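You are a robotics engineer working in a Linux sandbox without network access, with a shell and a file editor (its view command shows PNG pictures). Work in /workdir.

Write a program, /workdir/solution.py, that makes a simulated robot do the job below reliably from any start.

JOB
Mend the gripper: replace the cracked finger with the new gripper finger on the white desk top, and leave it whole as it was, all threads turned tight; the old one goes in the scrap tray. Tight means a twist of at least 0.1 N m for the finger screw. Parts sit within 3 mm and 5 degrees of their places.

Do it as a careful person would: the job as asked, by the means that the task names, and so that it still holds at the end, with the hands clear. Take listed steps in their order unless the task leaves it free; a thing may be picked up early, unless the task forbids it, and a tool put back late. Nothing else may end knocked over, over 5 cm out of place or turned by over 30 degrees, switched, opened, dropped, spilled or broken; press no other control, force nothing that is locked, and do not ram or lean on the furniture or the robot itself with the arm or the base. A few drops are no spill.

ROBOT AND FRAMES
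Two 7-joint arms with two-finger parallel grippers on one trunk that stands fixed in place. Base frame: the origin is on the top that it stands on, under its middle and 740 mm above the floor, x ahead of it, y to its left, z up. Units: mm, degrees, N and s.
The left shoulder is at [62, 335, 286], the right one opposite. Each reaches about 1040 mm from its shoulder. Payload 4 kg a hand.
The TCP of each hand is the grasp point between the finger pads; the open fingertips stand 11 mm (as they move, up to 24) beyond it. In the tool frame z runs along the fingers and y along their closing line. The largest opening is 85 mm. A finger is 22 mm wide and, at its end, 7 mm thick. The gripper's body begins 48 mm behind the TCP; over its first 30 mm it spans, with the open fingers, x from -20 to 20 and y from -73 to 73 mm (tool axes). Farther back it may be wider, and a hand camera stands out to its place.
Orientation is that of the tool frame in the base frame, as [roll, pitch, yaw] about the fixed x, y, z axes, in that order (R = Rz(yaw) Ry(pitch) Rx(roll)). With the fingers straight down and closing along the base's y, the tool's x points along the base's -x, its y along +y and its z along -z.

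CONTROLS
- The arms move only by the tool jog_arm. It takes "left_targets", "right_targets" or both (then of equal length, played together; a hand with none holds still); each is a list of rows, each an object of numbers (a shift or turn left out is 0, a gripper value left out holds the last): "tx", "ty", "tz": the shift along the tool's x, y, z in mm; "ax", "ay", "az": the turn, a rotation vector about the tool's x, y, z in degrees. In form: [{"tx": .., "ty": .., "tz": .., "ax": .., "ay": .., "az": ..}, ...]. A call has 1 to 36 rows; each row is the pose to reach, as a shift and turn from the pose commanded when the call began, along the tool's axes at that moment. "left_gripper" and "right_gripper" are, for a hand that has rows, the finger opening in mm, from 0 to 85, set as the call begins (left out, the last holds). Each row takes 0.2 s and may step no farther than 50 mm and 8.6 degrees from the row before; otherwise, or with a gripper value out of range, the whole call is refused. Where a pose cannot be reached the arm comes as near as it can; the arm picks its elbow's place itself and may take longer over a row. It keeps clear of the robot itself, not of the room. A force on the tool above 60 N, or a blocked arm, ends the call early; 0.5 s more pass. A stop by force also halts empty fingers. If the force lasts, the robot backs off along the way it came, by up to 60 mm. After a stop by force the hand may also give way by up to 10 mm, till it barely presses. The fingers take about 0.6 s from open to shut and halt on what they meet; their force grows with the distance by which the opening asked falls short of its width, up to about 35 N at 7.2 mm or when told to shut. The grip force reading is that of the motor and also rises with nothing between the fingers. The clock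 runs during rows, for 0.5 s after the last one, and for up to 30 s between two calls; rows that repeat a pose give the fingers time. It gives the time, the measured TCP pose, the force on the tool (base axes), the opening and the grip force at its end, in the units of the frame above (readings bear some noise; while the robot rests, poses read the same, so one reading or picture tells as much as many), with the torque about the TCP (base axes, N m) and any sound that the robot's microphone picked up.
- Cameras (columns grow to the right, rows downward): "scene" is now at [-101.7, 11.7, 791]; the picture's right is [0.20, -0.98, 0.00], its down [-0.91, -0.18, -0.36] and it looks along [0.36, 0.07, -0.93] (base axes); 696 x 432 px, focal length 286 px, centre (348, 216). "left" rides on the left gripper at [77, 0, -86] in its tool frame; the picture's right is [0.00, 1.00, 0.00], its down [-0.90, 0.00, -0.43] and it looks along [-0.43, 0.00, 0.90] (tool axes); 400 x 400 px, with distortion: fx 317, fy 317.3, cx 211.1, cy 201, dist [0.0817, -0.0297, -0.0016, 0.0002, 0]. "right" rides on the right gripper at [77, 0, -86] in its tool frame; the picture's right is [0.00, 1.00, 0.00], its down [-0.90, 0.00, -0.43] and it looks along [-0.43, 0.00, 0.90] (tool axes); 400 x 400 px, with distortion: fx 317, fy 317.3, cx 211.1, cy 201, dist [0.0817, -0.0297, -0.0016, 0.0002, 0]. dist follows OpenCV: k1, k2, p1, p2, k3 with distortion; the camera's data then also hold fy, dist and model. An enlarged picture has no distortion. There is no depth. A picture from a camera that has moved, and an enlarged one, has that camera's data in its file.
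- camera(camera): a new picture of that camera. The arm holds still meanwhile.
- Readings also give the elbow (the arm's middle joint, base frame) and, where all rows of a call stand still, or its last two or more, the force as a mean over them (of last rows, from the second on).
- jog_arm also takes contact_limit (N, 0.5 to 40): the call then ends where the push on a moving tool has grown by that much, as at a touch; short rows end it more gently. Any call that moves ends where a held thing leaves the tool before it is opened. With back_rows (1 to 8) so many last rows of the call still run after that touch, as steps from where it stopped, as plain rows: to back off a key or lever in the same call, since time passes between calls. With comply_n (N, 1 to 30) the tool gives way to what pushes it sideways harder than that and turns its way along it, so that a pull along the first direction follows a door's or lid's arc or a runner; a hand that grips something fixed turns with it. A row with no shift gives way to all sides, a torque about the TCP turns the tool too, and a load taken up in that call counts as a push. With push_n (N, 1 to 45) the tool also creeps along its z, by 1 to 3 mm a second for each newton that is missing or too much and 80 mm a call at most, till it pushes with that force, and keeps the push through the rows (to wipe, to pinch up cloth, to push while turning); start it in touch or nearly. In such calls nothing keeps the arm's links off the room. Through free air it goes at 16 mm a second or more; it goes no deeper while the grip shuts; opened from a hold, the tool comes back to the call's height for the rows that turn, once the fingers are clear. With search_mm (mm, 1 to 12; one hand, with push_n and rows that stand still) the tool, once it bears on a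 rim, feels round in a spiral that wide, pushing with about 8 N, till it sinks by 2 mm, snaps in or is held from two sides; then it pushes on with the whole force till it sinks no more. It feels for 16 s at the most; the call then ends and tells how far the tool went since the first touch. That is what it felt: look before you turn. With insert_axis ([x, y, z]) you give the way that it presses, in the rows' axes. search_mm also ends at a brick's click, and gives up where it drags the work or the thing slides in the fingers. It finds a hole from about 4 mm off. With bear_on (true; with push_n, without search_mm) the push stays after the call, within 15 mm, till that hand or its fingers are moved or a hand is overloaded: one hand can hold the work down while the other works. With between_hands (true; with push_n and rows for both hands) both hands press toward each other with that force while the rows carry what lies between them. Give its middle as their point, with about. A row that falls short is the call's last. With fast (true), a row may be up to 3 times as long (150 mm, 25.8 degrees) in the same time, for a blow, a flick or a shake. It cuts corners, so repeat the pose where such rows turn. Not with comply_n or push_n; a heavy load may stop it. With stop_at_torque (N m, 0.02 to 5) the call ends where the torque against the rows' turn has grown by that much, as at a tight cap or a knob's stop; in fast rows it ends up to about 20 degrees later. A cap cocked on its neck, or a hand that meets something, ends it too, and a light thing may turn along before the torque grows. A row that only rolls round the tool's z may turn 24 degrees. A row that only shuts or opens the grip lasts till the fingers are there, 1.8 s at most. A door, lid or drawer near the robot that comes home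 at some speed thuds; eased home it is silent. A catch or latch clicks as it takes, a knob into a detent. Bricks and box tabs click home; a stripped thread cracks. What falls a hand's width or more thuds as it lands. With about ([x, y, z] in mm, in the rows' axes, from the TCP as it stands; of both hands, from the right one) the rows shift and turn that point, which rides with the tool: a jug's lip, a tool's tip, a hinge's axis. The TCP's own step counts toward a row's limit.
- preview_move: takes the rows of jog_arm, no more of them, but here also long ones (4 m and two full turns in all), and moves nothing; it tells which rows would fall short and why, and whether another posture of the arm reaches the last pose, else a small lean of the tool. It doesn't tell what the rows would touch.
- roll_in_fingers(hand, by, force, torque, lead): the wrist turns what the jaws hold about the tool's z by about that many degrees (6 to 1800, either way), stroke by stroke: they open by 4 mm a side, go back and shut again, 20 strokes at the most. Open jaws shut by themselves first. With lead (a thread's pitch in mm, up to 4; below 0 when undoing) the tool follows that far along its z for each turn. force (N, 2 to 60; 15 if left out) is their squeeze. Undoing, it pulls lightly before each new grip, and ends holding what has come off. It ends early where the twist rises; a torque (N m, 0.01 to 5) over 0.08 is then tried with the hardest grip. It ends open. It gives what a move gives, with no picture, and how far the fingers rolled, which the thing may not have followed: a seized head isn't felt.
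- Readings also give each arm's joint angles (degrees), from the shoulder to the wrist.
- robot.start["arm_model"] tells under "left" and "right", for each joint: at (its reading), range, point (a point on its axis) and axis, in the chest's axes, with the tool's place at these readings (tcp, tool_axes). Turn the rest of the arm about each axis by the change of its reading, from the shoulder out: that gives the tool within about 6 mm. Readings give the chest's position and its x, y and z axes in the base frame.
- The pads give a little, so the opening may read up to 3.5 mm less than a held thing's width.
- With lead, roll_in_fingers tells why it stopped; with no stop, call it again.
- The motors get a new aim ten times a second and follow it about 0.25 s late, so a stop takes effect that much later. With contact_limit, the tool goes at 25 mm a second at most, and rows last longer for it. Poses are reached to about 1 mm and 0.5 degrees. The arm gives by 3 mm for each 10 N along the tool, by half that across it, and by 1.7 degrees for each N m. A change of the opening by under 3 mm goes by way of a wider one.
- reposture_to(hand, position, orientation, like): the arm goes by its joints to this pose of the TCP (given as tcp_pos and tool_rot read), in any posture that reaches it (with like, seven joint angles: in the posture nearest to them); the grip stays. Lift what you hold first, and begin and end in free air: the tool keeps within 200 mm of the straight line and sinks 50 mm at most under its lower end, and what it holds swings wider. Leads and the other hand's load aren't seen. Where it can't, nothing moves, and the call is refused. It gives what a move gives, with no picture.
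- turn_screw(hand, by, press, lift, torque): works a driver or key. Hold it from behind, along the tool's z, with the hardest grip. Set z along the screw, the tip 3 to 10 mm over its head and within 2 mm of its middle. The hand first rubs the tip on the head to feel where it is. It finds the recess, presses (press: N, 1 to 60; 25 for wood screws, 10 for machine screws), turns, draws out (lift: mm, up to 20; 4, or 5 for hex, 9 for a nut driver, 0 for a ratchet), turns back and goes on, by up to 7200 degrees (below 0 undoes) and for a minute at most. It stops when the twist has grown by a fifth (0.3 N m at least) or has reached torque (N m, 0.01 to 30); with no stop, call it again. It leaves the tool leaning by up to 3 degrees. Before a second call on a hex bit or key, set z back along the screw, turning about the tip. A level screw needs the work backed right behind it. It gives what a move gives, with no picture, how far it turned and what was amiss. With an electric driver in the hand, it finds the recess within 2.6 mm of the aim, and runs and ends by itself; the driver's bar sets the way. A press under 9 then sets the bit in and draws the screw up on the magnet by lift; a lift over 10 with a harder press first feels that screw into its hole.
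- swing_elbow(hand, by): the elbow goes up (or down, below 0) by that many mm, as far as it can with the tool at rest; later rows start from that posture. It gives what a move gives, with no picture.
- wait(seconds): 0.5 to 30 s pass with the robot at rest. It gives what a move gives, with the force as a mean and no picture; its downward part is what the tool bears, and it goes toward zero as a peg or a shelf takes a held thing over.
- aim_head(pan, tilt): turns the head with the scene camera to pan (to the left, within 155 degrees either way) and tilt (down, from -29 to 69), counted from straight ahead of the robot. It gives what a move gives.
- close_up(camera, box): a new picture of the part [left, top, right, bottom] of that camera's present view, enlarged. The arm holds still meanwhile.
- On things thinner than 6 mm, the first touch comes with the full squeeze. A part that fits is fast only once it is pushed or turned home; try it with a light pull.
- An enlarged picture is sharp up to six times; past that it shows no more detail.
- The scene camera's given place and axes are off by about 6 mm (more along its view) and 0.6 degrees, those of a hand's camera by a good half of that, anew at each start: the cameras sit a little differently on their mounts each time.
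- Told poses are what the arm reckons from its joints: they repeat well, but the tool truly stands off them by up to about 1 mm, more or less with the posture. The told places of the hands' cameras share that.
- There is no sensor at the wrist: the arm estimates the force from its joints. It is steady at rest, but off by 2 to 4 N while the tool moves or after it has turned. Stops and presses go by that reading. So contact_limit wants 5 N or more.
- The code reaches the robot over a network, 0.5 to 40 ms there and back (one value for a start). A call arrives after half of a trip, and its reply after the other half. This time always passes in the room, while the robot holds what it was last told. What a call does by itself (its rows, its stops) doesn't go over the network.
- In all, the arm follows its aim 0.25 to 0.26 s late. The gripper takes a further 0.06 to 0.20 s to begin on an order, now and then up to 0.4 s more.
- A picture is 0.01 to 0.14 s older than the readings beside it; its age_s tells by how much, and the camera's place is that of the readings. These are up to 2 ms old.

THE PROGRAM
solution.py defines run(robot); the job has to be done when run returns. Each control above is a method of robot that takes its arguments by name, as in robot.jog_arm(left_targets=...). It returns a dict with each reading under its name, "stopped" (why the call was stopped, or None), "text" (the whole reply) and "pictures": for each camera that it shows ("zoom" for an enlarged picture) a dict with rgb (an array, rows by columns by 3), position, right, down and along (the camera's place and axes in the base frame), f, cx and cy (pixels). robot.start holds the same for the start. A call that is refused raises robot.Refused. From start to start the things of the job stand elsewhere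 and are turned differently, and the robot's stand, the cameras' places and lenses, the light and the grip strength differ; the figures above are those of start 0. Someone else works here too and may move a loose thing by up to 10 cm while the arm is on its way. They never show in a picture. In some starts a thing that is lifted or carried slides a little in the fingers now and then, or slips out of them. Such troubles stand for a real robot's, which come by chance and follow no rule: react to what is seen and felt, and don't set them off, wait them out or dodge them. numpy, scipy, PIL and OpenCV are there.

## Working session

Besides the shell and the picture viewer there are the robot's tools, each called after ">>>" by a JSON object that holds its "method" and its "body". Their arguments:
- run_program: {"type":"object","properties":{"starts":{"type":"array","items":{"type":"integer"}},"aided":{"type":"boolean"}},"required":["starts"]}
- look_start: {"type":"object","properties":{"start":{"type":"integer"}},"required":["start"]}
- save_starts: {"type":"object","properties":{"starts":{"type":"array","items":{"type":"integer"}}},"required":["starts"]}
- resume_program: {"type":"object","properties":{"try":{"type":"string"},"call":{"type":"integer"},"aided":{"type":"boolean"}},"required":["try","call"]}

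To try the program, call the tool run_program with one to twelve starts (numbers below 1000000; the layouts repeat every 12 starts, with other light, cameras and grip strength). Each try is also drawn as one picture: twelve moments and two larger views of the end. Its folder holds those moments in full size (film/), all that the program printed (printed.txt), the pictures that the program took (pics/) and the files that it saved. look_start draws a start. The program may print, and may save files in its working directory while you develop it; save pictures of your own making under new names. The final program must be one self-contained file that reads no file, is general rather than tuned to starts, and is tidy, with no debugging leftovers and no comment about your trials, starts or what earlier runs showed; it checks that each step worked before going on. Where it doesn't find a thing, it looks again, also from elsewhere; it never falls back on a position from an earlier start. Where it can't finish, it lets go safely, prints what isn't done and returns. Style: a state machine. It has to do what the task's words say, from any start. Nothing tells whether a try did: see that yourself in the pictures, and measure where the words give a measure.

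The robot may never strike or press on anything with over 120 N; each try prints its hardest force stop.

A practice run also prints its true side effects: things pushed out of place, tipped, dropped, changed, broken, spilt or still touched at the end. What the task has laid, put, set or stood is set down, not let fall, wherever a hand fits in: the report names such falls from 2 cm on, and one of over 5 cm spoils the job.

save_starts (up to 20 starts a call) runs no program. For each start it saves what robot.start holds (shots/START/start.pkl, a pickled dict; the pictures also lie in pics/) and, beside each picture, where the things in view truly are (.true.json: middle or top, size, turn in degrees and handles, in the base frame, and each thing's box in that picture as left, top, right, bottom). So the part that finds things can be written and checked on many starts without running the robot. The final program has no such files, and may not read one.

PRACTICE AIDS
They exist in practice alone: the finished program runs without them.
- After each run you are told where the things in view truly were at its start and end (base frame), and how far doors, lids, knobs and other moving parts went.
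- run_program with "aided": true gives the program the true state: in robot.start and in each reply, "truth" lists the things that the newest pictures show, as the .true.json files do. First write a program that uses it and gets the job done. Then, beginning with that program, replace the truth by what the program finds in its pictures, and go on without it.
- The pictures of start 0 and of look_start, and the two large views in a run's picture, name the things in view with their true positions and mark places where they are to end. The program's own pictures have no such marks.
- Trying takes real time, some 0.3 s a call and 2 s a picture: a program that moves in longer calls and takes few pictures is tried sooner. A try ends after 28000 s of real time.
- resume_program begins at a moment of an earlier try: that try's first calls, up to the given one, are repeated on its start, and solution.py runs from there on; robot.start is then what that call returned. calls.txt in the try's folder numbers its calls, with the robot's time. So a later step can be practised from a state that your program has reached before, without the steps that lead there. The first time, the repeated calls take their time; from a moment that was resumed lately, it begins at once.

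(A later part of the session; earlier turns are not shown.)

```bash
cd /workdir && cat src/f_driver.py src/g_job.py
```

```text
# ---------------------------------------------------------------- the screwdriver
# Its frame lies at its rear end, x toward the tip. One hand picks it up by the neck and passes it
# to the other, which holds it from behind.

DRIVER_BALLS = np.vstack([balls_along((14, 0, 0), (96, 0, 0), 5, 17), balls_along((120, 0, 0), (200, 0, 0), 5, 5)])
NECK_OPEN, REAR_OPEN = 46.0, 56.0   # openings with which the hands come to it
TIP_AT_PALM = (0.0, 0.0, 156.0)     # the tip in the tool frame when the rear end touches the palm
ASKEW = 11.0                        # with the tip farther from the tool's axis, the handle is gripped anew
BLACK_END = 0.8                     # seen from the hand, the tip seems to end so much too early
STROKE = 49.0                       # half of a stroke: a quarter turn and the bit's play
PRESS = 2.6                         # the bit is aimed so far below where it rests
SEATED, LOOSE = 0.8, 5.3            # the tip's height over the foot in a seated and in a loose screw
NUDGES = np.array([(0, 0)] + [turn(z=angle)[:2, 0] * reach for reach in (1.6, 3) for angle in range(0, 360, 60)])
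TWIST = 0.35                        # N m at which tightening stops


def neck_grasps():
    """(penalty, tool pose in the screwdriver's frame) for a hand that comes from above."""
    for azimuth, pitch, roll in itertools.product((0, 180), (0, -12, 12, -24, 24, -34, 34), (0, -14, 14, -28, 28)):
        grasp = shift(x=NECK) @ turn(x=roll) @ turn(y=pitch - DRIVER_DIP) @ downward((0, 0, 15 + abs(roll) / 7), azimuth)
        yield (pitch / 20) ** 2 + (roll / 12) ** 2 + azimuth / 180, grasp


class Screwdriver:
    """Fetching, using and putting back the screwdriver."""

    def __init__(self, bench):
        self.bench = bench
        self.home = None            # where it was picked up and has to lie in the end
        self.astray = False         # whether it has left its home
        self.neck_grasp = None      # how it is held by the neck, if it is
        self.tip = np.array(TIP_AT_PALM)
        self.sight = None           # the camera's line to the black tip, in the tool frame
        self.azimuth = None         # the middle of the strokes
        self.place = None           # where the axis of the screw being turned meets the foot
        self.entry = np.zeros(2)    # how far from there the recess takes the tip as a stroke begins
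        self.entries = []           # the same for each stroke since the screw was last looked at
        self.heights = [SEATED, SEATED]     # of the tip over the foot, in each screw

    @property
    def hand(self):
        return next((hand for hand in self.bench.hands if hand.held == "screwdriver"), None)

    @property
    def bit(self):
        """The frame at the tip, z along the shaft, in the tool frame.

        Along the pads the handle may both slide and tip; each is taken to account for half."""
        return frame(self.tip) @ turn(*np.degrees(np.cross((0, 0, 1), unit(self.tip * (0.5, 1, 1)))))

    @property
    def rear_grasp(self):
        return shift(x=DRIVER_LENGTH) @ turn(y=90) @ inverse(self.bit)

    def upright(self, point, azimuth):
        """The tool pose that holds the screwdriver plumb with its tip at the point."""
        return downward(point, azimuth) @ inverse(self.bit)

    # from the desk to the working hand and back

    def work_options(self, hand):
        seat = self.bench.seats[hand]
        outward = heading(seat[:3, 0])
        load = moved_balls(inverse(self.rear_grasp), DRIVER_BALLS)
        for aside in range(-140, 141, 20):
            azimuth = outward + aside
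            poses = [self.upright(apply(seat, (9, 0, 90)), outward + np.clip(aside, -100, 100))]
            poses += [self.upright(apply(seat, hole + (0, 0, rise)), azimuth + swing)
                      for hole, rise in zip(HOLES, (30, 0)) for swing in (-STROKE, STROKE)]
            yield option(hand, poses, abs(aside) / 200, azimuth, opening=34, load=load, near=["seat"])

    def desk_options(self, hand, pose):
        for penalty, grasp in neck_grasps():
            at = pose @ grasp
            poses = [at @ shift(z=-150), at @ shift(z=-60), at, raised(at, 90)]
            yield option(hand, poses, penalty, grasp, opening=NECK_OPEN, load=NOTHING, near=["screwdriver"])

    def meeting(self, picker, grasp):
        """Where the two hands can both hold it, as low and as near to the middle of the work as may be."""
        worker, room = picker.other, self.bench.room
        spots = [((max(look_up(room.remote, (x, y)) + 40, 0) / 45) ** 2 + abs(y) / 150 + z / 70, (x, y, z))
                 for x in range(200, 500, 50) for y in (-80, 0, 80) for z in (260, 320, 380, 440)]
        toward = heading(picker.arm.shoulder - worker.arm.shoulder)
        load, best = moved_balls(inverse(grasp), DRIVER_BALLS), (np.inf,)
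        for remoteness, spot in sorted(spots):
            if remoteness + 1.5 > best[0]:
                break
            for aside, dip, roll in itertools.product((-30, 0, 30), (25, 40, 55), (-25, 0, 25)):
                pose = level(spot, toward + aside) @ turn(y=dip) @ turn(x=roll) @ shift(x=-60)
                neck = option(picker, [pose @ grasp @ shift(z=-70), pose @ grasp], remoteness, opening=NECK_OPEN, load=load)
                for quarter in range(4 if neck.cost < best[0] else 0):
                    at = pose @ turn(x=90 * quarter) @ self.rear_grasp
                    rear = option(worker, [at @ shift(z=-90), at], opening=REAR_OPEN, load=NOTHING)
                    if neck.cost + rear.cost < best[0]:
                        others = picker.body(neck.joints, NECK_OPEN, NOTHING)
                        if worker.clearance(rear.joints, worker.tool_balls(REAR_OPEN, NOTHING), others).min() > 3:
                            best = (neck.cost + rear.cost, neck, rear)
        if not np.isfinite(best[0]):
            raise Trouble("the hands cannot meet to pass the screwdriver")
        return best[1:]

    def way_home(self, hand, grasp):
        at = self.home @ grasp
        return option(hand, [raised(at, 90), at, at @ shift(z=-150)], opening=NECK_OPEN, load=NOTHING, near=["screwdriver"])

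    def pick_up(self, sequel):
        """Lifts it by the neck; sequel gives the cost of what follows, for a hand and a grasp."""
        bench = self.bench
        best = bench.approach("screwdriver", lambda pose: (
            each._replace(cost=each.cost + sequel(hand, each.detail)) for hand in bench.hands
            for each in self.desk_options(hand, pose) if np.isfinite(each.cost)), NECK_OPEN)
        hand, grasp, seen = best.hand, best.detail, bench.places["screwdriver"]
        hand.move(seen @ grasp @ shift(z=-75))
        if bench.spot("screwdriver", bench.eyes[hand].wide()) and distance(seen, bench.places["screwdriver"]) > 15:
            raise Trouble("the screwdriver has been moved")
        at = bench.places["screwdriver"] @ grasp
        hand.move(at @ shift(z=-35))
        if hand.press(at) > 8:
            raise Trouble("something is in the way of the screwdriver's neck")
        self.take_neck(hand, grasp)
        if not self.astray:
            self.home = bench.places["screwdriver"]
        self.astray = True
        bench.note("screwdriver", self.home)
        bench.lifted("screwdriver")
        hand.move(raised(hand.aim, 90), step=20)

    def take_neck(self, hand, grasp):
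        hand.take("screwdriver", (20, 34), moved_balls(inverse(grasp), DRIVER_BALLS))
        self.neck_grasp = grasp

    def pass_on(self):
        """From the hand at its neck to the other one, which takes it from behind."""
        picker, worker = self.hand, self.hand.other
        self.tip = np.array(TIP_AT_PALM)
        neck, rear = self.meeting(picker, self.neck_grasp)
        picker.go(neck.poses[1], neck.joints[1:])
        worker.release(REAR_OPEN)
        worker.travel(rear.poses[0], rear.joints[0])
        worker.move(rear.poses[1] @ shift(z=-60))
        if worker.press(rear.poses[1] @ shift(z=-10), 9) > 4:
            worker.move(rear.poses[0])
            raise Trouble("the screwdriver's handle does not enter the jaws")
        worker.touch(rear.poses[1] @ shift(z=12), 6, 1.5)
        worker.take("screwdriver", (26, 38), moved_balls(inverse(self.rear_grasp), DRIVER_BALLS))
        self.neck_grasp = None
        picker.release(NECK_OPEN)
        picker.move(neck.poses[0])

    def pass_back(self):
        worker, picker = self.hand, self.hand.other
        grasp = cheapest(self.desk_options(picker, self.home), "the screwdriver's place").detail
        neck, rear = self.meeting(picker, grasp)
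        worker.go(rear.poses[1], rear.joints[1:])
        picker.release(NECK_OPEN)
        picker.travel(neck.poses[0], neck.joints[0])
        picker.move(neck.poses[1] @ shift(z=-40))
        if picker.press(neck.poses[1], 9) > 5:
            picker.move(neck.poses[0])
            raise Trouble("the screwdriver's neck does not enter the jaws")
        self.take_neck(picker, grasp)
        worker.release(REAR_OPEN)
        worker.move(rear.poses[0])

    def lay_down(self):
        hand = self.hand
        best = cheapest([self.way_home(hand, self.neck_grasp)], "the screwdriver's place")
        at = best.poses[1]
        hand.go(best.poses[0], best.joints)
        hand.set_down(at, NECK_OPEN)
        self.astray, self.neck_grasp = False, None
        self.bench.note("screwdriver", self.home)
        hand.move(at @ shift(z=-150))
        if self.bench.spot("screwdriver", self.bench.eyes[hand].wide()):
            offset, spin = difference(self.home @ shift(x=DRIVER_LENGTH / 2),
                                      self.bench.places["screwdriver"] @ shift(x=DRIVER_LENGTH / 2))
            self.astray = norm(offset) > 30 or norm(spin) > 18

    # at the screws

    def set_length(self, length):
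        origin, ray = self.sight
        black = origin + ray * (length - BLACK_END - origin[2]) / ray[2]
        self.tip = black + BLACK_END * unit(black)

    def sight_tip(self, hover):
        """Looks at the tip over bare desk until two views agree."""
        hand, views, last = self.hand, [], None
        offsets = sorted(itertools.product(range(-180, 181, 45), repeat=2), key=norm)
        for spot in (shift(*offset) @ hover.poses[0] for offset in offsets):
            tip, camera = apply(spot, [self.tip, self.bench.eyes[hand].mount[:3, 3]])
            behind = np.linspace(tip, tip + (tip - camera) * tip[2] / (camera - tip)[2], 20)
            if gap_to_boxes(behind, self.bench.room.boxes()).min() < 12 or hand.plan([hand.aim, spot])[0] > hover.cost + 4:
                continue
            hand.move(spot)
            views.append(self.bench.view(hand, apply(hand.pose, self.tip), 28))
            pixel = find_bit(views, views[-1].pixel_size(tip))
            if pixel is not None and last is not None and norm(pixel - last) < 2:
                return apply(inverse(hand.pose), views[-1].pose[:3, 3]), views[-1].ray(pixel) @ hand.pose[:3, :3]
            if len(views) == 6:
                break
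            last = pixel
        raise Trouble("the screwdriver's tip cannot be made out")

    def measure(self):
        """Finds the tip in the hand, by sight and by a touch on the finger's foot; tells whether the grip will do."""
        hand = self.hand
        best = cheapest(self.work_options(hand), "the screws")
        self.azimuth, self.entry = best.detail, np.zeros(2)
        hand.go(best.poses[0], best.joints)
        self.sight = self.sight_tip(best)
        self.set_length(self.tip[2])
        if norm(self.tip[:2]) > ASKEW:
            return False
        foot = apply(self.bench.seats[hand], (9, 7, FOOT))
        hand.move(self.upright(foot + (0, 0, 82), self.azimuth))
        hand.move(self.upright(foot + (0, 0, 14), self.azimuth))
        touched = hand.feel(self.upright(foot - (0, 0, 12), self.azimuth))
        length = self.tip[2] + apply(hand.pose, self.tip)[2] - foot[2]
        self.draw_out()
        if not touched or abs(length - TIP_AT_PALM[2]) > 14:
            raise Trouble("the screwdriver's tip did not meet the foot")
        self.set_length(length)
        return True

    def aim_at(self, index):
        """Finds a screw's place by looking at it with the tip right above it."""
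        hand = self.hand
        seat = self.bench.seats[hand]
        outward = heading(seat[:3, 0])
        rim = np.array([0, 0, HEAD_RIM + self.heights[index] - SEATED])
        head = HOLES[index] + rim
        hand.move(raised(hand.aim, max(seat[2, 3] + 40 - apply(hand.aim, self.tip)[2], 0)))
        hand.move(self.upright(apply(seat, head + (0, 0, 32)), outward + np.clip(wrap(self.azimuth - outward), -100, 100)))
        places, clearness = find_circles(self.bench.view(hand, apply(seat, head), 20), seat, [head], HEAD_WIDTH, 3)
        if clearness[0] < 0.25:
            raise Trouble("a screw's head is not where it should be")
        self.place, self.entries = places[0] - rim, []

    def over_screw(self, rise, swing):
        return self.upright(self.place + (0, 0, rise), self.azimuth + swing)

    def tip_offset(self, pose):
        return apply(pose, self.tip) - self.place

    def straighten_arm(self):
        """Brings the elbow back where the strokes have let it wander toward something."""
        hand, pose = self.hand, raised(self.hand.aim, 30)
        postures = hand.plan([pose], near=["seat"])[1]
        now, planned = (hand.elbow_room(joints) for joints in (hand.joints, postures[0]))
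        if now < min(60, planned - 15):
            hand.move(pose)
            hand.reposture(pose, postures[0])

    def set_in(self, height, swing):
        """Lifts the bit, turns it back to this angle and sets it into the recess, feeling round if it misses."""
        hand = self.hand
        now = wrap(heading(hand.aim[:3, 0]) - self.azimuth)
        poses = hand.line(self.over_screw(height + 5, now), 12)
        poses += [shift(*self.entry) @ self.over_screw(height + 5.5, angle)
                  for angle in np.linspace(now, swing, int(abs(now - swing) / 8.3) + 2)]
        for nudge in NUDGES:
            stopped = hand.play(poses)
            aside = shift(*self.entry + nudge - 0.8 * (self.tip_offset(hand.pose) - self.tip_offset(hand.aim))[:2])
            if stopped or hand.play([aside @ self.over_screw(height + rise, swing) for rise in (1, -PRESS)]):
                raise Trouble("the screwdriver met something on its way into the screw")
            reached = self.tip_offset(hand.pose)
            if reached[2] < height - 1.5:
                break
            if reached[2] < height + 2.1:
                self.entry = self.entry + 0.7 * (reached[:2] - self.entry)
                self.entries.append(self.entry)
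                if norm(self.entry) > 3.5 or norm(self.entry - self.entries[:3][-1]) > 2.2:
                    raise Trouble("the screwdriver has shifted in the jaws")
                return
            poses = [raised(hand.aim, PRESS + 5.5), poses[-1]]
        raise Trouble("the screwdriver does not find the recess")
< truncated lines 279-493 >
...     bench.link.call("aim_head", pan=0, tilt=69)
        panorama = bench.panorama()
        for eye in bench.eyes.values():
            eye.wide()
        for thing in ("seat", "tray", "new finger", "screwdriver"):
            if thing not in bench.places:
                bench.search(thing, panorama)
        bench.room.claim(bench.room.things)
        return self.finished()

    def calibrate(self):
        bench = self.bench
        for hand in sorted(bench.hands, key=lambda hand: norm(bench.places["screwdriver"][:3, 3] - hand.arm.shoulder)):
            if hand not in bench.seats and (not bench.seats or self.visits["calibrate"] < TRIES / 2):
                bench.calibrate(hand)
        if not bench.seats:
            raise Trouble("no hand reaches the cracked finger")
        return self.finished()

    # the screwdriver

    def pick_driver(self):
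        bench, driver = self.bench, self.driver
        efforts = {hand.other: least(driver.work_options(hand)) for hand in bench.seats}
        if len(self.undone) < 2:
            chores = [list(self.new_finger_ways(bench.places["new finger"])),
                      [way for _, place in self.tray_places(bench.places["tray"])
                       for way in self.transfers(place, pinches(1), SCREW_OPEN, ["old finger"])]]
            for hand in efforts:
                efforts[hand] += BUSY * any(least(way for way in ways if way.hand is hand) > least(ways) + BUSY for ways in chores)
        for hand in efforts if driver.astray else ():
            efforts[hand] += least(driver.desk_options(hand, driver.home))
        driver.pick_up(lambda hand, _: efforts.get(hand, np.inf))
        return "decide"

    def retrieve_driver(self):
        """Picks up a fallen screwdriver that is needed no more."""
        driver = self.driver
        regrasped = {hand: 2 * BUSY + least(driver.desk_options(hand, driver.home)) for hand in self.bench.hands}
        driver.pick_up(lambda hand, grasp: min(driver.way_home(hand, grasp).cost, regrasped[hand]))
        return "decide"

    def pass_driver(self):
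        self.driver.pass_on()
        return "decide"

    def pass_driver_back(self):
        self.driver.pass_back()
        return "lay_driver"

    def lay_driver(self):
        if not np.isfinite(self.driver.way_home(self.driver.hand, self.driver.neck_grasp).cost):
            self.driver.pass_on()
            self.driver.pass_back()
        self.driver.lay_down()
        return "decide"

    def regrip_driver(self):
        self.driver.pass_back()
        return "pass_driver"

    def undo_screws(self):
        if not self.driver.measure():
            return "regrip_driver"
        for index in sorted({0, 1} - self.undone):
            self.driver.undo(index)
            self.undone.add(index)
        return "decide"

    def tighten_screws(self):
        if not self.driver.measure():
            return "regrip_driver"
        for index, until in ((1, LOOSE - 2), (0, -np.inf), (1, -np.inf)):
            if index not in self.tight and self.driver.heights[index] > until and self.driver.run_in(index, until):
                self.tight.add(index)
        return "decide"

    def check_screws(self):
        """Tries both screws once more, with the tip measured anew."""
        if not self.driver.measure():
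            return "regrip_driver"
        for index in sorted({0, 1} - self.checked):
            self.driver.run_in(index, -np.inf)
            self.checked.add(index)
        return "decide"

    # the fingers

    def at_seat(self, hand, grasp, opening):
        return from_above(hand, self.bench.seats[hand] @ grasp, opening, ["seat"])

    def picks(self, pose, grasps, opening, near):
        """The ways to take up a thing that has this pose."""
        for hand, (penalty, grasp) in itertools.product(self.bench.hands, grasps):
            at = pose @ grasp
            if fits(pose, grasp):
                pick = option(hand, [at @ shift(z=-130), at, raised(at, 80)], penalty + hand.busy, grasp,
                              opening=opening, load=NOTHING, near=near)
                if np.isfinite(pick.cost):
                    yield pick

    def transfers(self, pose, grasps, opening, near):
        """Those of the ways to take it up that also serve to put it on the seat."""
        for pick in self.picks(pose, grasps, opening, near):
            if pick.hand in self.bench.seats:
                there = self.at_seat(pick.hand, pick.detail, opening)
                way = np.nan_to_num(np.abs(there.joints[0] - pick.joints[-1]).max()) / 70
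                yield pick._replace(cost=pick.cost + there.cost + way)

    def tray_places(self, tray):
        """(cost of fetching its screws, pose) of the ways for the old finger to stand in the tray."""
        places = [level((*tray[:2, 3], TRAY_FLOOR), yaw) for yaw in range(0, 360, 30)]
        return [(least(self.transfers(place, pinches(1), SCREW_OPEN, ["old finger"])), place) for place in places]

    def stopovers(self, thing, pose, onward):
        """The ways to put a finger elsewhere on the desk, so that onward has a way from there, or soon will."""
        grasps = [*finger_grasps(), *lying_grasps()]
        righting = [(penalty, grasp) for penalty, grasp in grasps if fits(np.eye(4), grasp)]
        picks = list(self.picks(pose, grasps, FINGER_OPEN, [thing]))
        lying = max(FINGER_RESTS, key=lambda rest: rest[2, :3] @ pose[2, :3])
        prospects = [(FINGER_RESTS[0], lambda place: least(onward(place))), (TIPPED, lambda place: 40),
                     (lying, lambda place: 20 + least(self.picks(place, righting, FINGER_OPEN, [thing])))]
        if lying is FINGER_RESTS[0]:
            del prospects[1:]
        for spot, yaw, (rest, prospect) in itertools.product(self.bench.free_spots(pose[:3, 3]), range(0, 360, 45), prospects):
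            place = level(spot, yaw) @ rest
            ways = [pick._replace(cost=pick.cost + from_above(pick.hand, place @ pick.detail, FINGER_OPEN, [thing]).cost)
                    for pick in picks if fits(place, pick.detail)]
            if np.isfinite(least(ways)):
                best = cheapest(ways, "the desk")
                yield best._replace(cost=best.cost + prospect(place) + distance(pose, place) / 150, detail=(best.detail, place))

    def take_finger(self, thing, hand, pose, grasp):
        hand.move(pose @ grasp @ shift(z=-28))
        hand.move(pose @ grasp, step=14)
        hand.take(thing, (19, 27) if abs(grasp[1, 1]) > 0.5 else (6, 16), moved_balls(inverse(grasp), FINGER_BALLS))
        self.grasp = grasp

    def set_down(self, hand, at):
        hand.set_down(at, FINGER_OPEN)
        hand.move(at @ shift(z=-60))

    def old_finger_ways(self, pose):
        bench = self.bench
        places, mounted = self.tray_places(bench.places["tray"]), ground_under(pose) == POCKET_FLOOR
        for pick in self.picks(pose, finger_grasps(), FINGER_OPEN, ["seat" if mounted else "old finger"]):
            if pick.hand in bench.seats or not mounted:
                there = least(from_above(pick.hand, place @ pick.detail, FINGER_OPEN, ["old finger"], cost) for cost, place in places)
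                yield pick._replace(cost=pick.cost + there)

    def take_old_finger(self):
        return self.take_loose_finger("old finger", self.old_finger_ways)

    def scrap_old_finger(self):
        bench, hand = self.bench, self.holder("old finger")

        def options(tray):
            for (cost, place), aside in itertools.product(self.tray_places(tray), (-115, 115)):
                at = place @ self.grasp
                poses = [at @ shift(35, aside, -240), raised(at, 140), raised(at, 60), at]
                yield option(hand, poses, cost + distance(hand.pose, poses[0]) / 200, place, load=NOTHING, near=["old finger"])

        best = bench.approach("tray", options, carrying=True)
        place = level((*bench.places["tray"][:2, 3], TRAY_FLOOR), heading(best.detail[:3, 0]))
        hand.move(raised(place @ self.grasp, 140))
        self.set_down(hand, place @ self.grasp)
        bench.note("old finger", place)
        return "decide"

    def sight_foot(self, hand, pose, rise, width, leeway):
        """Looks at a finger's two holes or screws from above; returns their places and how clear they are."""
        middles = HOLES + (0, 0, rise)
        options = [option(hand, [above], distance(hand.pose, above) / 100 + lean / 12)
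                   for azimuth in (-100, -50, 0, 50, 100) for lean in (0, 12)
                   for above in [pose @ turn(y=lean) @ downward((9, 0, 112), azimuth)]]
        best = cheapest(options, "look at the finger")
        hand.go(best.poses[0], best.joints)
        view = self.bench.view(hand, apply(pose, middles.mean(0)), 24 + leeway)
        return find_circles(view, pose, middles, width, leeway)

    def take_loose_finger(self, thing, onward):
        """Lifts a finger: for its goal if onward has a way there, else for a stopover."""
        bench = self.bench

        def options(pose):
            direct = [each._replace(detail=(each.detail, None)) for each in onward(pose) if pose[2, 2] > 0.99]
            return direct if np.isfinite(least(direct)) else self.stopovers(thing, pose, onward)

        best = bench.approach(thing, options, FINGER_OPEN)
        if best.hand.held:
            return "pass_driver_back"
        hand, (grasp, self.stopover), seen = best.hand, best.detail, bench.places[thing]
        hand.move(seen @ grasp @ shift(z=-70))
        if not bench.spot(thing, bench.view(hand, apply(seen, (0, 0, 30)), 60)) or distance(seen, bench.places[thing]) > 12:
            raise Trouble(f"the {thing} has been moved")
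        self.take_finger(thing, hand, bench.places[thing], grasp)
        bench.lifted(thing)
        at = hand.aim
        if bench.support(thing) == "seat" and hand.press(raised(at, 14), 12) > 4:
            hand.move(at, step=3)
            hand.release(FINGER_OPEN)
            self.undone.clear()
            raise Trouble("a screw still holds the cracked finger")
        hand.move(raised(at, 80), step=20)
        return "decide"

    def stop_over(self):
        hand = self.holder("new finger") or self.holder("old finger")
        thing, at = hand.held, self.stopover @ self.grasp
        there = cheapest([from_above(hand, at, FINGER_OPEN, [thing])], "the desk")
        hand.go(there.poses[0], there.joints)
        self.set_down(hand, at)
        self.bench.note(thing, self.stopover)
        self.stopover = None
        return "decide"

    def new_finger_ways(self, pose):
        return self.transfers(pose, finger_grasps(), FINGER_OPEN, ["new finger"])

    def take_new_finger(self):
        return self.take_loose_finger("new finger", self.new_finger_ways)

    def fit_new_finger(self):
        hand = self.holder("new finger")
        there = cheapest([self.at_seat(hand, self.grasp, FINGER_OPEN)], "the seat")
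        hand.go(there.poses[0], there.joints)
        self.set_down(hand, there.poses[1])
        self.bench.note("new finger", self.bench.seats[hand])
        return "decide"

    def align_new_finger(self):
        best = cheapest([from_above(hand, seat @ grasp, FINGER_OPEN, ["seat"], penalty + hand.busy, grasp)
                         for hand, seat in self.bench.seats.items() for penalty, grasp in finger_grasps()], "the new finger")
        hand, grasp = best.hand, best.detail
        if hand.held:
            return "pass_driver_back"
        seat = self.bench.seats[hand]
        for tolerance in (0.6, 0.6, 0.7, 0.7, 0.8, 0.8):
            holes, clearness = self.sight_foot(hand, seat, 0, HOLE_WIDTH, 5)
            print("holes", apply(inverse(seat), holes) - HOLES, clearness)
            if clearness.min() < 0.2:
                self.lost.add("new finger")
                raise Trouble("the new finger's holes are not to be seen")
            if norm(holes - apply(seat, HOLES)).max() < tolerance:
                return self.finished()
            finger = level(holes.mean(0), heading(holes[0] - holes[1])) @ frame(-HOLES.mean(0))
            hand.travel(raised(finger @ grasp, 40), best.joints[0])
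            hand.release(FINGER_OPEN)
            self.take_finger("new finger", hand, finger, grasp)
            held = inverse(finger) @ hand.pose
            hand.move(raised(seat @ held, 2))
            hand.press(raised(seat @ held, -1.5), 10)
            hand.release(FINGER_OPEN)
            hand.move(raised(hand.aim, 40))
        raise Trouble("the new finger does not come to lie over the threads")

    # the screws

    def take_screw(self):
        bench = self.bench
        index = min({0, 1} - self.moved)
        best = bench.approach("old finger", lambda pose: self.transfers(pose, pinches(index), SCREW_OPEN, ["old finger"]),
                              SCREW_OPEN)
        if best.hand.held:
            return "pass_driver_back"
        hand, grasp, finger = best.hand, best.detail, bench.places["old finger"]
        heads, clearness = self.sight_foot(hand, finger, STANDING + HEAD_RIM, HEAD_WIDTH, 6)
        print("heads", apply(inverse(finger), heads) - HOLES, clearness)
        if clearness[index] < 0.25:
            raise Trouble("a screw is missing from the old finger")
        offset = heads[index] - apply(finger, HOLES[index] + (0, 0, STANDING + HEAD_RIM))
        at = frame(offset) @ finger @ grasp
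        hand.travel(raised(at, 80), best.joints[2])
        hand.move(raised(at, 16))
        hand.move(at, step=6)
        hand.take("screw", (6, 13), SCREW_BALLS)
        self.grasp = grasp @ shift(x=difference(at, hand.pose)[0][0])
        hand.move(raised(hand.aim, 16), step=8)
        hand.move(raised(at, 80), step=25)
        return "set_screw"

    def set_screw(self):
        hand, index = self.holder("screw"), min({0, 1} - self.moved)
        there = cheapest([self.at_seat(hand, self.grasp, SCREW_OPEN)], "the seat")
        hand.go(there.poses[0], there.joints)
        at = there.poses[1]
        hand.move(raised(at, 14), step=25)
        for across, along in ((0, 0), (0, 0.9), (0, -0.9), (0.8, 0), (-0.8, 0), (0, 1.8), (0, -1.8), (0, 2.7), (0, -2.7)):
            aim = at @ shift(along, across)
            hand.move(raised(aim, FOOT + 2.5))
            short = hand.press(raised(aim, FOOT - 3), 9)
            print("try", along, across, short)
            if short < 1.4:
                break
        else:
            raise Trouble("the screw does not find its hole")
        print("in", hand.press(raised(aim, -2), 9) - 2)
        hand.move(hand.pose)
        hand.release(SCREW_OPEN)
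        hand.move(raised(aim, 90))
        self.moved.add(index)
        self.driver.heights[index] = LOOSE
        return "decide"

    # the end

    def inspect(self):
        self.bench.search("old finger")
        return self.finished()

    def leave(self):
        for hand in self.bench.hands:
            hand.park(hand.other.body())
        return "done"


def run(robot):
    Job(robot).run()
```

```bash
cd /workdir && sed -n 268,320p src/f_driver.py; sed -n 1,185p src/g_job.py
```

```text
            reached = self.tip_offset(hand.pose)
            if reached[2] < height - 1.5:
                break
            if reached[2] < height + 2.1:
                self.entry = self.entry + 0.7 * (reached[:2] - self.entry)
                self.entries.append(self.entry)
                if norm(self.entry) > 3.5 or norm(self.entry - self.entries[:3][-1]) > 2.2:
                    raise Trouble("the screwdriver has shifted in the jaws")
                return
            poses = [raised(hand.aim, PRESS + 5.5), poses[-1]]
        raise Trouble("the screwdriver does not find the recess")

    def stroke(self, index, way, **options):
        """A quarter turn of a screw (way 1 undoes, -1 tightens); tells whether the turn was stopped."""
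        hand, height = self.hand, self.heights[index]
        self.straighten_arm()
        self.set_in(height, -way * STROKE)
        turning = [self.over_screw(height - PRESS, way * angle) for angle in np.linspace(-STROKE, STROKE, 13)[1:]]
        stopped = hand.play(turning, **options)
        reached = self.tip_offset(hand.pose)[2]
        if abs(reached - height) > 1.8:
            raise Trouble("the screwdriver has left the recess")
        self.heights[index] = np.clip(reached, SEATED - 0.6, LOOSE + 0.6)
        return stopped is not None

    def draw_out(self):
        self.hand.move(raised(self.hand.pose, 30))

    def undo(self, index):
        """Turns a screw out until it rises no more."""
        self.aim_at(index)
        history = []
        while len(history) < 6 or np.mean(history[-3:]) - np.mean(history[-6:-3]) > 0.25 or history[-1] < LOOSE - 1:
            if len(history) > 10 and history[-1] - history[-10] < 0.5:
                raise Trouble("the screw does not come up")
            self.stroke(index, 1)
            history.append(self.heights[index])
        self.draw_out()

    def run_in(self, index, until):
        """Turns a screw in until the tip is down to that height, or until it is tight; tells whether it is."""
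        self.aim_at(index)
        history, stops = [], 0
        while stops < 2 and self.heights[index] > until:
            if len(history) > 10 and history[-10] - history[-1] < 0.5:
                raise Trouble("the screw does not go in")
            stops += self.stroke(index, -1, stop_at_torque=TWIST) and self.heights[index] < SEATED + 0.8
            history.append(self.heights[index])
        self.draw_out()
        return stops == 2

# ---------------------------------------------------------------- the job

FINGER_BALLS = np.vstack([balls_along((-22, 0, 4), (22, 0, 4), 3, 14), [[-22, 0, 28, 15]]])
FINGER_OPEN, SCREW_OPEN = 38.0, 22.0        # openings with which a hand comes to these
SCREW_BALLS = np.array([[0, 0, 32, 6.0]])
STANDING = SHANK - FOOT     # a loose screw's head stands so high over the foot
TIPPED = resting(FINGER, turn(x=42) @ FINGER_RESTS[-1])     # from here a finger sinks on its side
TRIES = 8                   # a state is given up when it has come round so often without any progress


def finger_grasps():
    """(penalty, tool pose in a finger's frame) that takes its upright by the sides."""
    return [((lean / 28) ** 2 + azimuth / 360, shift(-25, 0, 60) @ turn(y=lean) @ downward((0, 0, 15), azimuth))
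            for azimuth in (0, 180) for lean in (0, 15, -15, 30, -30, 45, 60)]


def lying_grasps():
    """The same for a fallen finger: by its corner from within and without, and by the faces of its upright."""
    for azimuth in (0, 180):
        yield 1, shift(-19, 0, 11) @ turn(y=45) @ downward((0, 0, FINGERTIP), azimuth)
        for lean in (-160, -132, -104):
            yield 1, shift(-24, 0, 8) @ turn(y=lean) @ downward((0, 0, 14), azimuth)
        yield 2, shift(18, 0, 4) @ turn(y=90) @ downward((0, 0, 14), azimuth)
        for roll in (-90, -55, -35, 35, 55, 90):
            yield 2, shift(-24.5, 0, 44) @ turn(x=roll) @ downward((0, 0, FINGERTIP - 2), azimuth + 90)


def fits(pose, grasp):
    """Whether the grasp comes from above and keeps the fingertips off the ground."""
    at = pose @ grasp
    return at[2, 2] < -0.45 and apply(at, [(-11, 0, FINGERTIP), (11, 0, FINGERTIP)])[:, 2].min() > 0.5


def least(options):
    return min((each.cost for each in options), default=np.inf)


def pinches(index):
    """(penalty, tool pose in a finger's frame) that takes a loose screw by its head, clear of the upright."""
    return [(lean / 5 + azimuth / 180, frame(HOLES[index] + (aside, 0, rise)) @ turn(y=lean) @ downward((0, 0, FINGERTIP), azimuth))
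            for azimuth in (0, 180) for lean, aside, rise in ((0, 3, 2), (12, 1, 4.1))]


def from_above(hand, at, opening, near, penalty=0.0, detail=None):
    """The way of a hand straight down to a pose."""
    return option(hand, [raised(at, 80), at], penalty, detail, opening=opening, load=NOTHING, near=near)


class Job:
    """The state machine. Each state does one step, checks it and returns the name of the next state."""

    def __init__(self, robot):
        self.bench = Bench(robot)
        self.driver = Screwdriver(self.bench)
        self.state = "decide"
        self.visits = Counter()
        self.grasp = None           # how the finger or screw in hand is held
        self.stopover = None        # where it is to be put down on its way, if anywhere
        self.lost = set()           # things that have slipped and are yet to be found
        self.done = set()           # the states whose work is done
        self.undone, self.moved, self.tight, self.checked = set(), set(), set(), set()      # screws
        self.stages = set()         # how far the work has been at any time

    def run(self):
        while self.state != "done":
            self.visits[self.state] += 1
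            try:
                self.state = getattr(self, self.state)()
            except Trouble as trouble:
                print(f"{self.state}: {trouble}")
                if isinstance(trouble, Slip):
                    self.mislay(trouble.thing)
                self.state = "decide" if self.state == "recover" else "recover"
        left = [work for _, done, work in self.steps() if not done]
        left += ["put the screwdriver back"] if self.driver.astray else []
        print(f"Not done: {'; '.join(left)}." if left else "The gripper is mended.")

    def holder(self, thing):
        return next((hand for hand in self.bench.hands if hand.held == thing), None)

    def rests_on(self, finger, support):
        known = finger in self.bench.places and finger not in self.lost and not self.holder(finger)
        return known and self.bench.support(finger) == support

    def steps(self):
        """(state, whether its work is done, that work) in their order."""
        scrapped = self.rests_on("old finger", "tray") and (len(self.moved) == 2 or self.bench.places["old finger"][2, 2] > 0.99)
        return [("rise", "rise" in self.done, "raise the hands"),
                ("survey", "survey" in self.done, "find the things"),
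                ("calibrate", "calibrate" in self.done, "measure the gripper"),
                ("undo_screws", len(self.undone) == 2, "undo the screws"),
                ("take_old_finger", scrapped, "put the cracked finger in the scrap tray"),
                ("take_new_finger", self.rests_on("new finger", "seat"), "fit the new finger"),
                ("align_new_finger", "align_new_finger" in self.done, "align the new finger"),
                ("take_screw", len(self.moved) == 2, "put both screws in the new finger"),
                ("tighten_screws", len(self.tight) == 2, "tighten both screws"),
                ("check_screws", len(self.checked) == 2, "check that both screws are tight"),
                ("inspect", "inspect" in self.done, "check the work")]

    def next_step(self):
        for thing, state in (("old finger", "scrap_old_finger"), ("new finger", "fit_new_finger"), ("screw", "set_screw")):
            if self.holder(thing):
                return state if self.stopover is None else "stop_over"
        if self.lost:
            return "find_lost"
        state = next((state for state, done, _ in self.steps() if not done), "leave")
        needs_driver = state in ("undo_screws", "tighten_screws", "check_screws")
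        if self.driver.neck_grasp is not None:
            return "pass_driver" if needs_driver else "lay_driver"
        if needs_driver:
            return state if self.driver.hand else "pick_driver"
        if self.driver.astray and (state in ("inspect", "leave") or self.visits[state] >= TRIES / 2):
            return "pass_driver_back" if self.driver.hand else "retrieve_driver"
        return state

    def decide(self):
        """Chooses the next step by what the hands hold and by what is done."""
        stage = (*(done for _, done, _ in self.steps()), *np.round(self.driver.heights))
        if stage not in self.stages and not self.visits["give_up"]:
            self.stages.add(stage)
            self.visits.clear()
        state = "give_up" if self.visits["give_up"] else self.next_step()
        state = state if self.visits[state] < TRIES else "give_up"
        return state if self.visits[state] < TRIES else "done"

    def finished(self):
        self.done.add(self.state)
        return "decide"

    # when something has gone wrong

    def mislay(self, thing):
        if thing == "screwdriver":
            self.driver.neck_grasp = None
        else:
            self.stopover = None
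        if thing != "screw":
            self.lost.add(thing)

    def recover(self):
        for hand in sorted(self.bench.hands, key=lambda hand: hand.busy):
            hand.back_off()
        return "decide"

    def find_lost(self):
        thing = min(self.lost)
        self.bench.search(thing)
        self.lost.remove(thing)
        return "decide"

    def give_up(self):
        """Puts down what the hands hold, the screwdriver in its place if that can be done."""
        tries = self.visits["give_up"]
        for hand in self.bench.hands:
            if hand.held == "screwdriver" and tries < TRIES / 2:
                return "pass_driver_back" if self.driver.neck_grasp is None else "lay_driver"
            if hand.held:
                thing = hand.held
                self.bench.put_aside(hand)
                self.mislay(thing)
        return self.leave()

    # getting to know the bench

    def rise(self):
        hands = self.bench.hands
        for hand in hands:
            hand.move(raised(hand.aim, max(0, hand.home[2, 3] - hand.aim[2, 3])))
        for hand in sorted(hands, key=lambda hand: -abs(hand.pose[1, 3])):
            hand.travel(hand.home, hand.plan([hand.home])[1][0])
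        return self.finished()

    def survey(self):
        bench = self.bench
        bench.link.call("aim_head", pan=0, tilt=69)
        panorama = bench.panorama()
        for eye in bench.eyes.values():
            eye.wide()
        for thing in ("seat", "tray", "new finger", "screwdriver"):
            if thing not in bench.places:
                bench.search(thing, panorama)
        bench.room.claim(bench.room.things)
        return self.finished()
```

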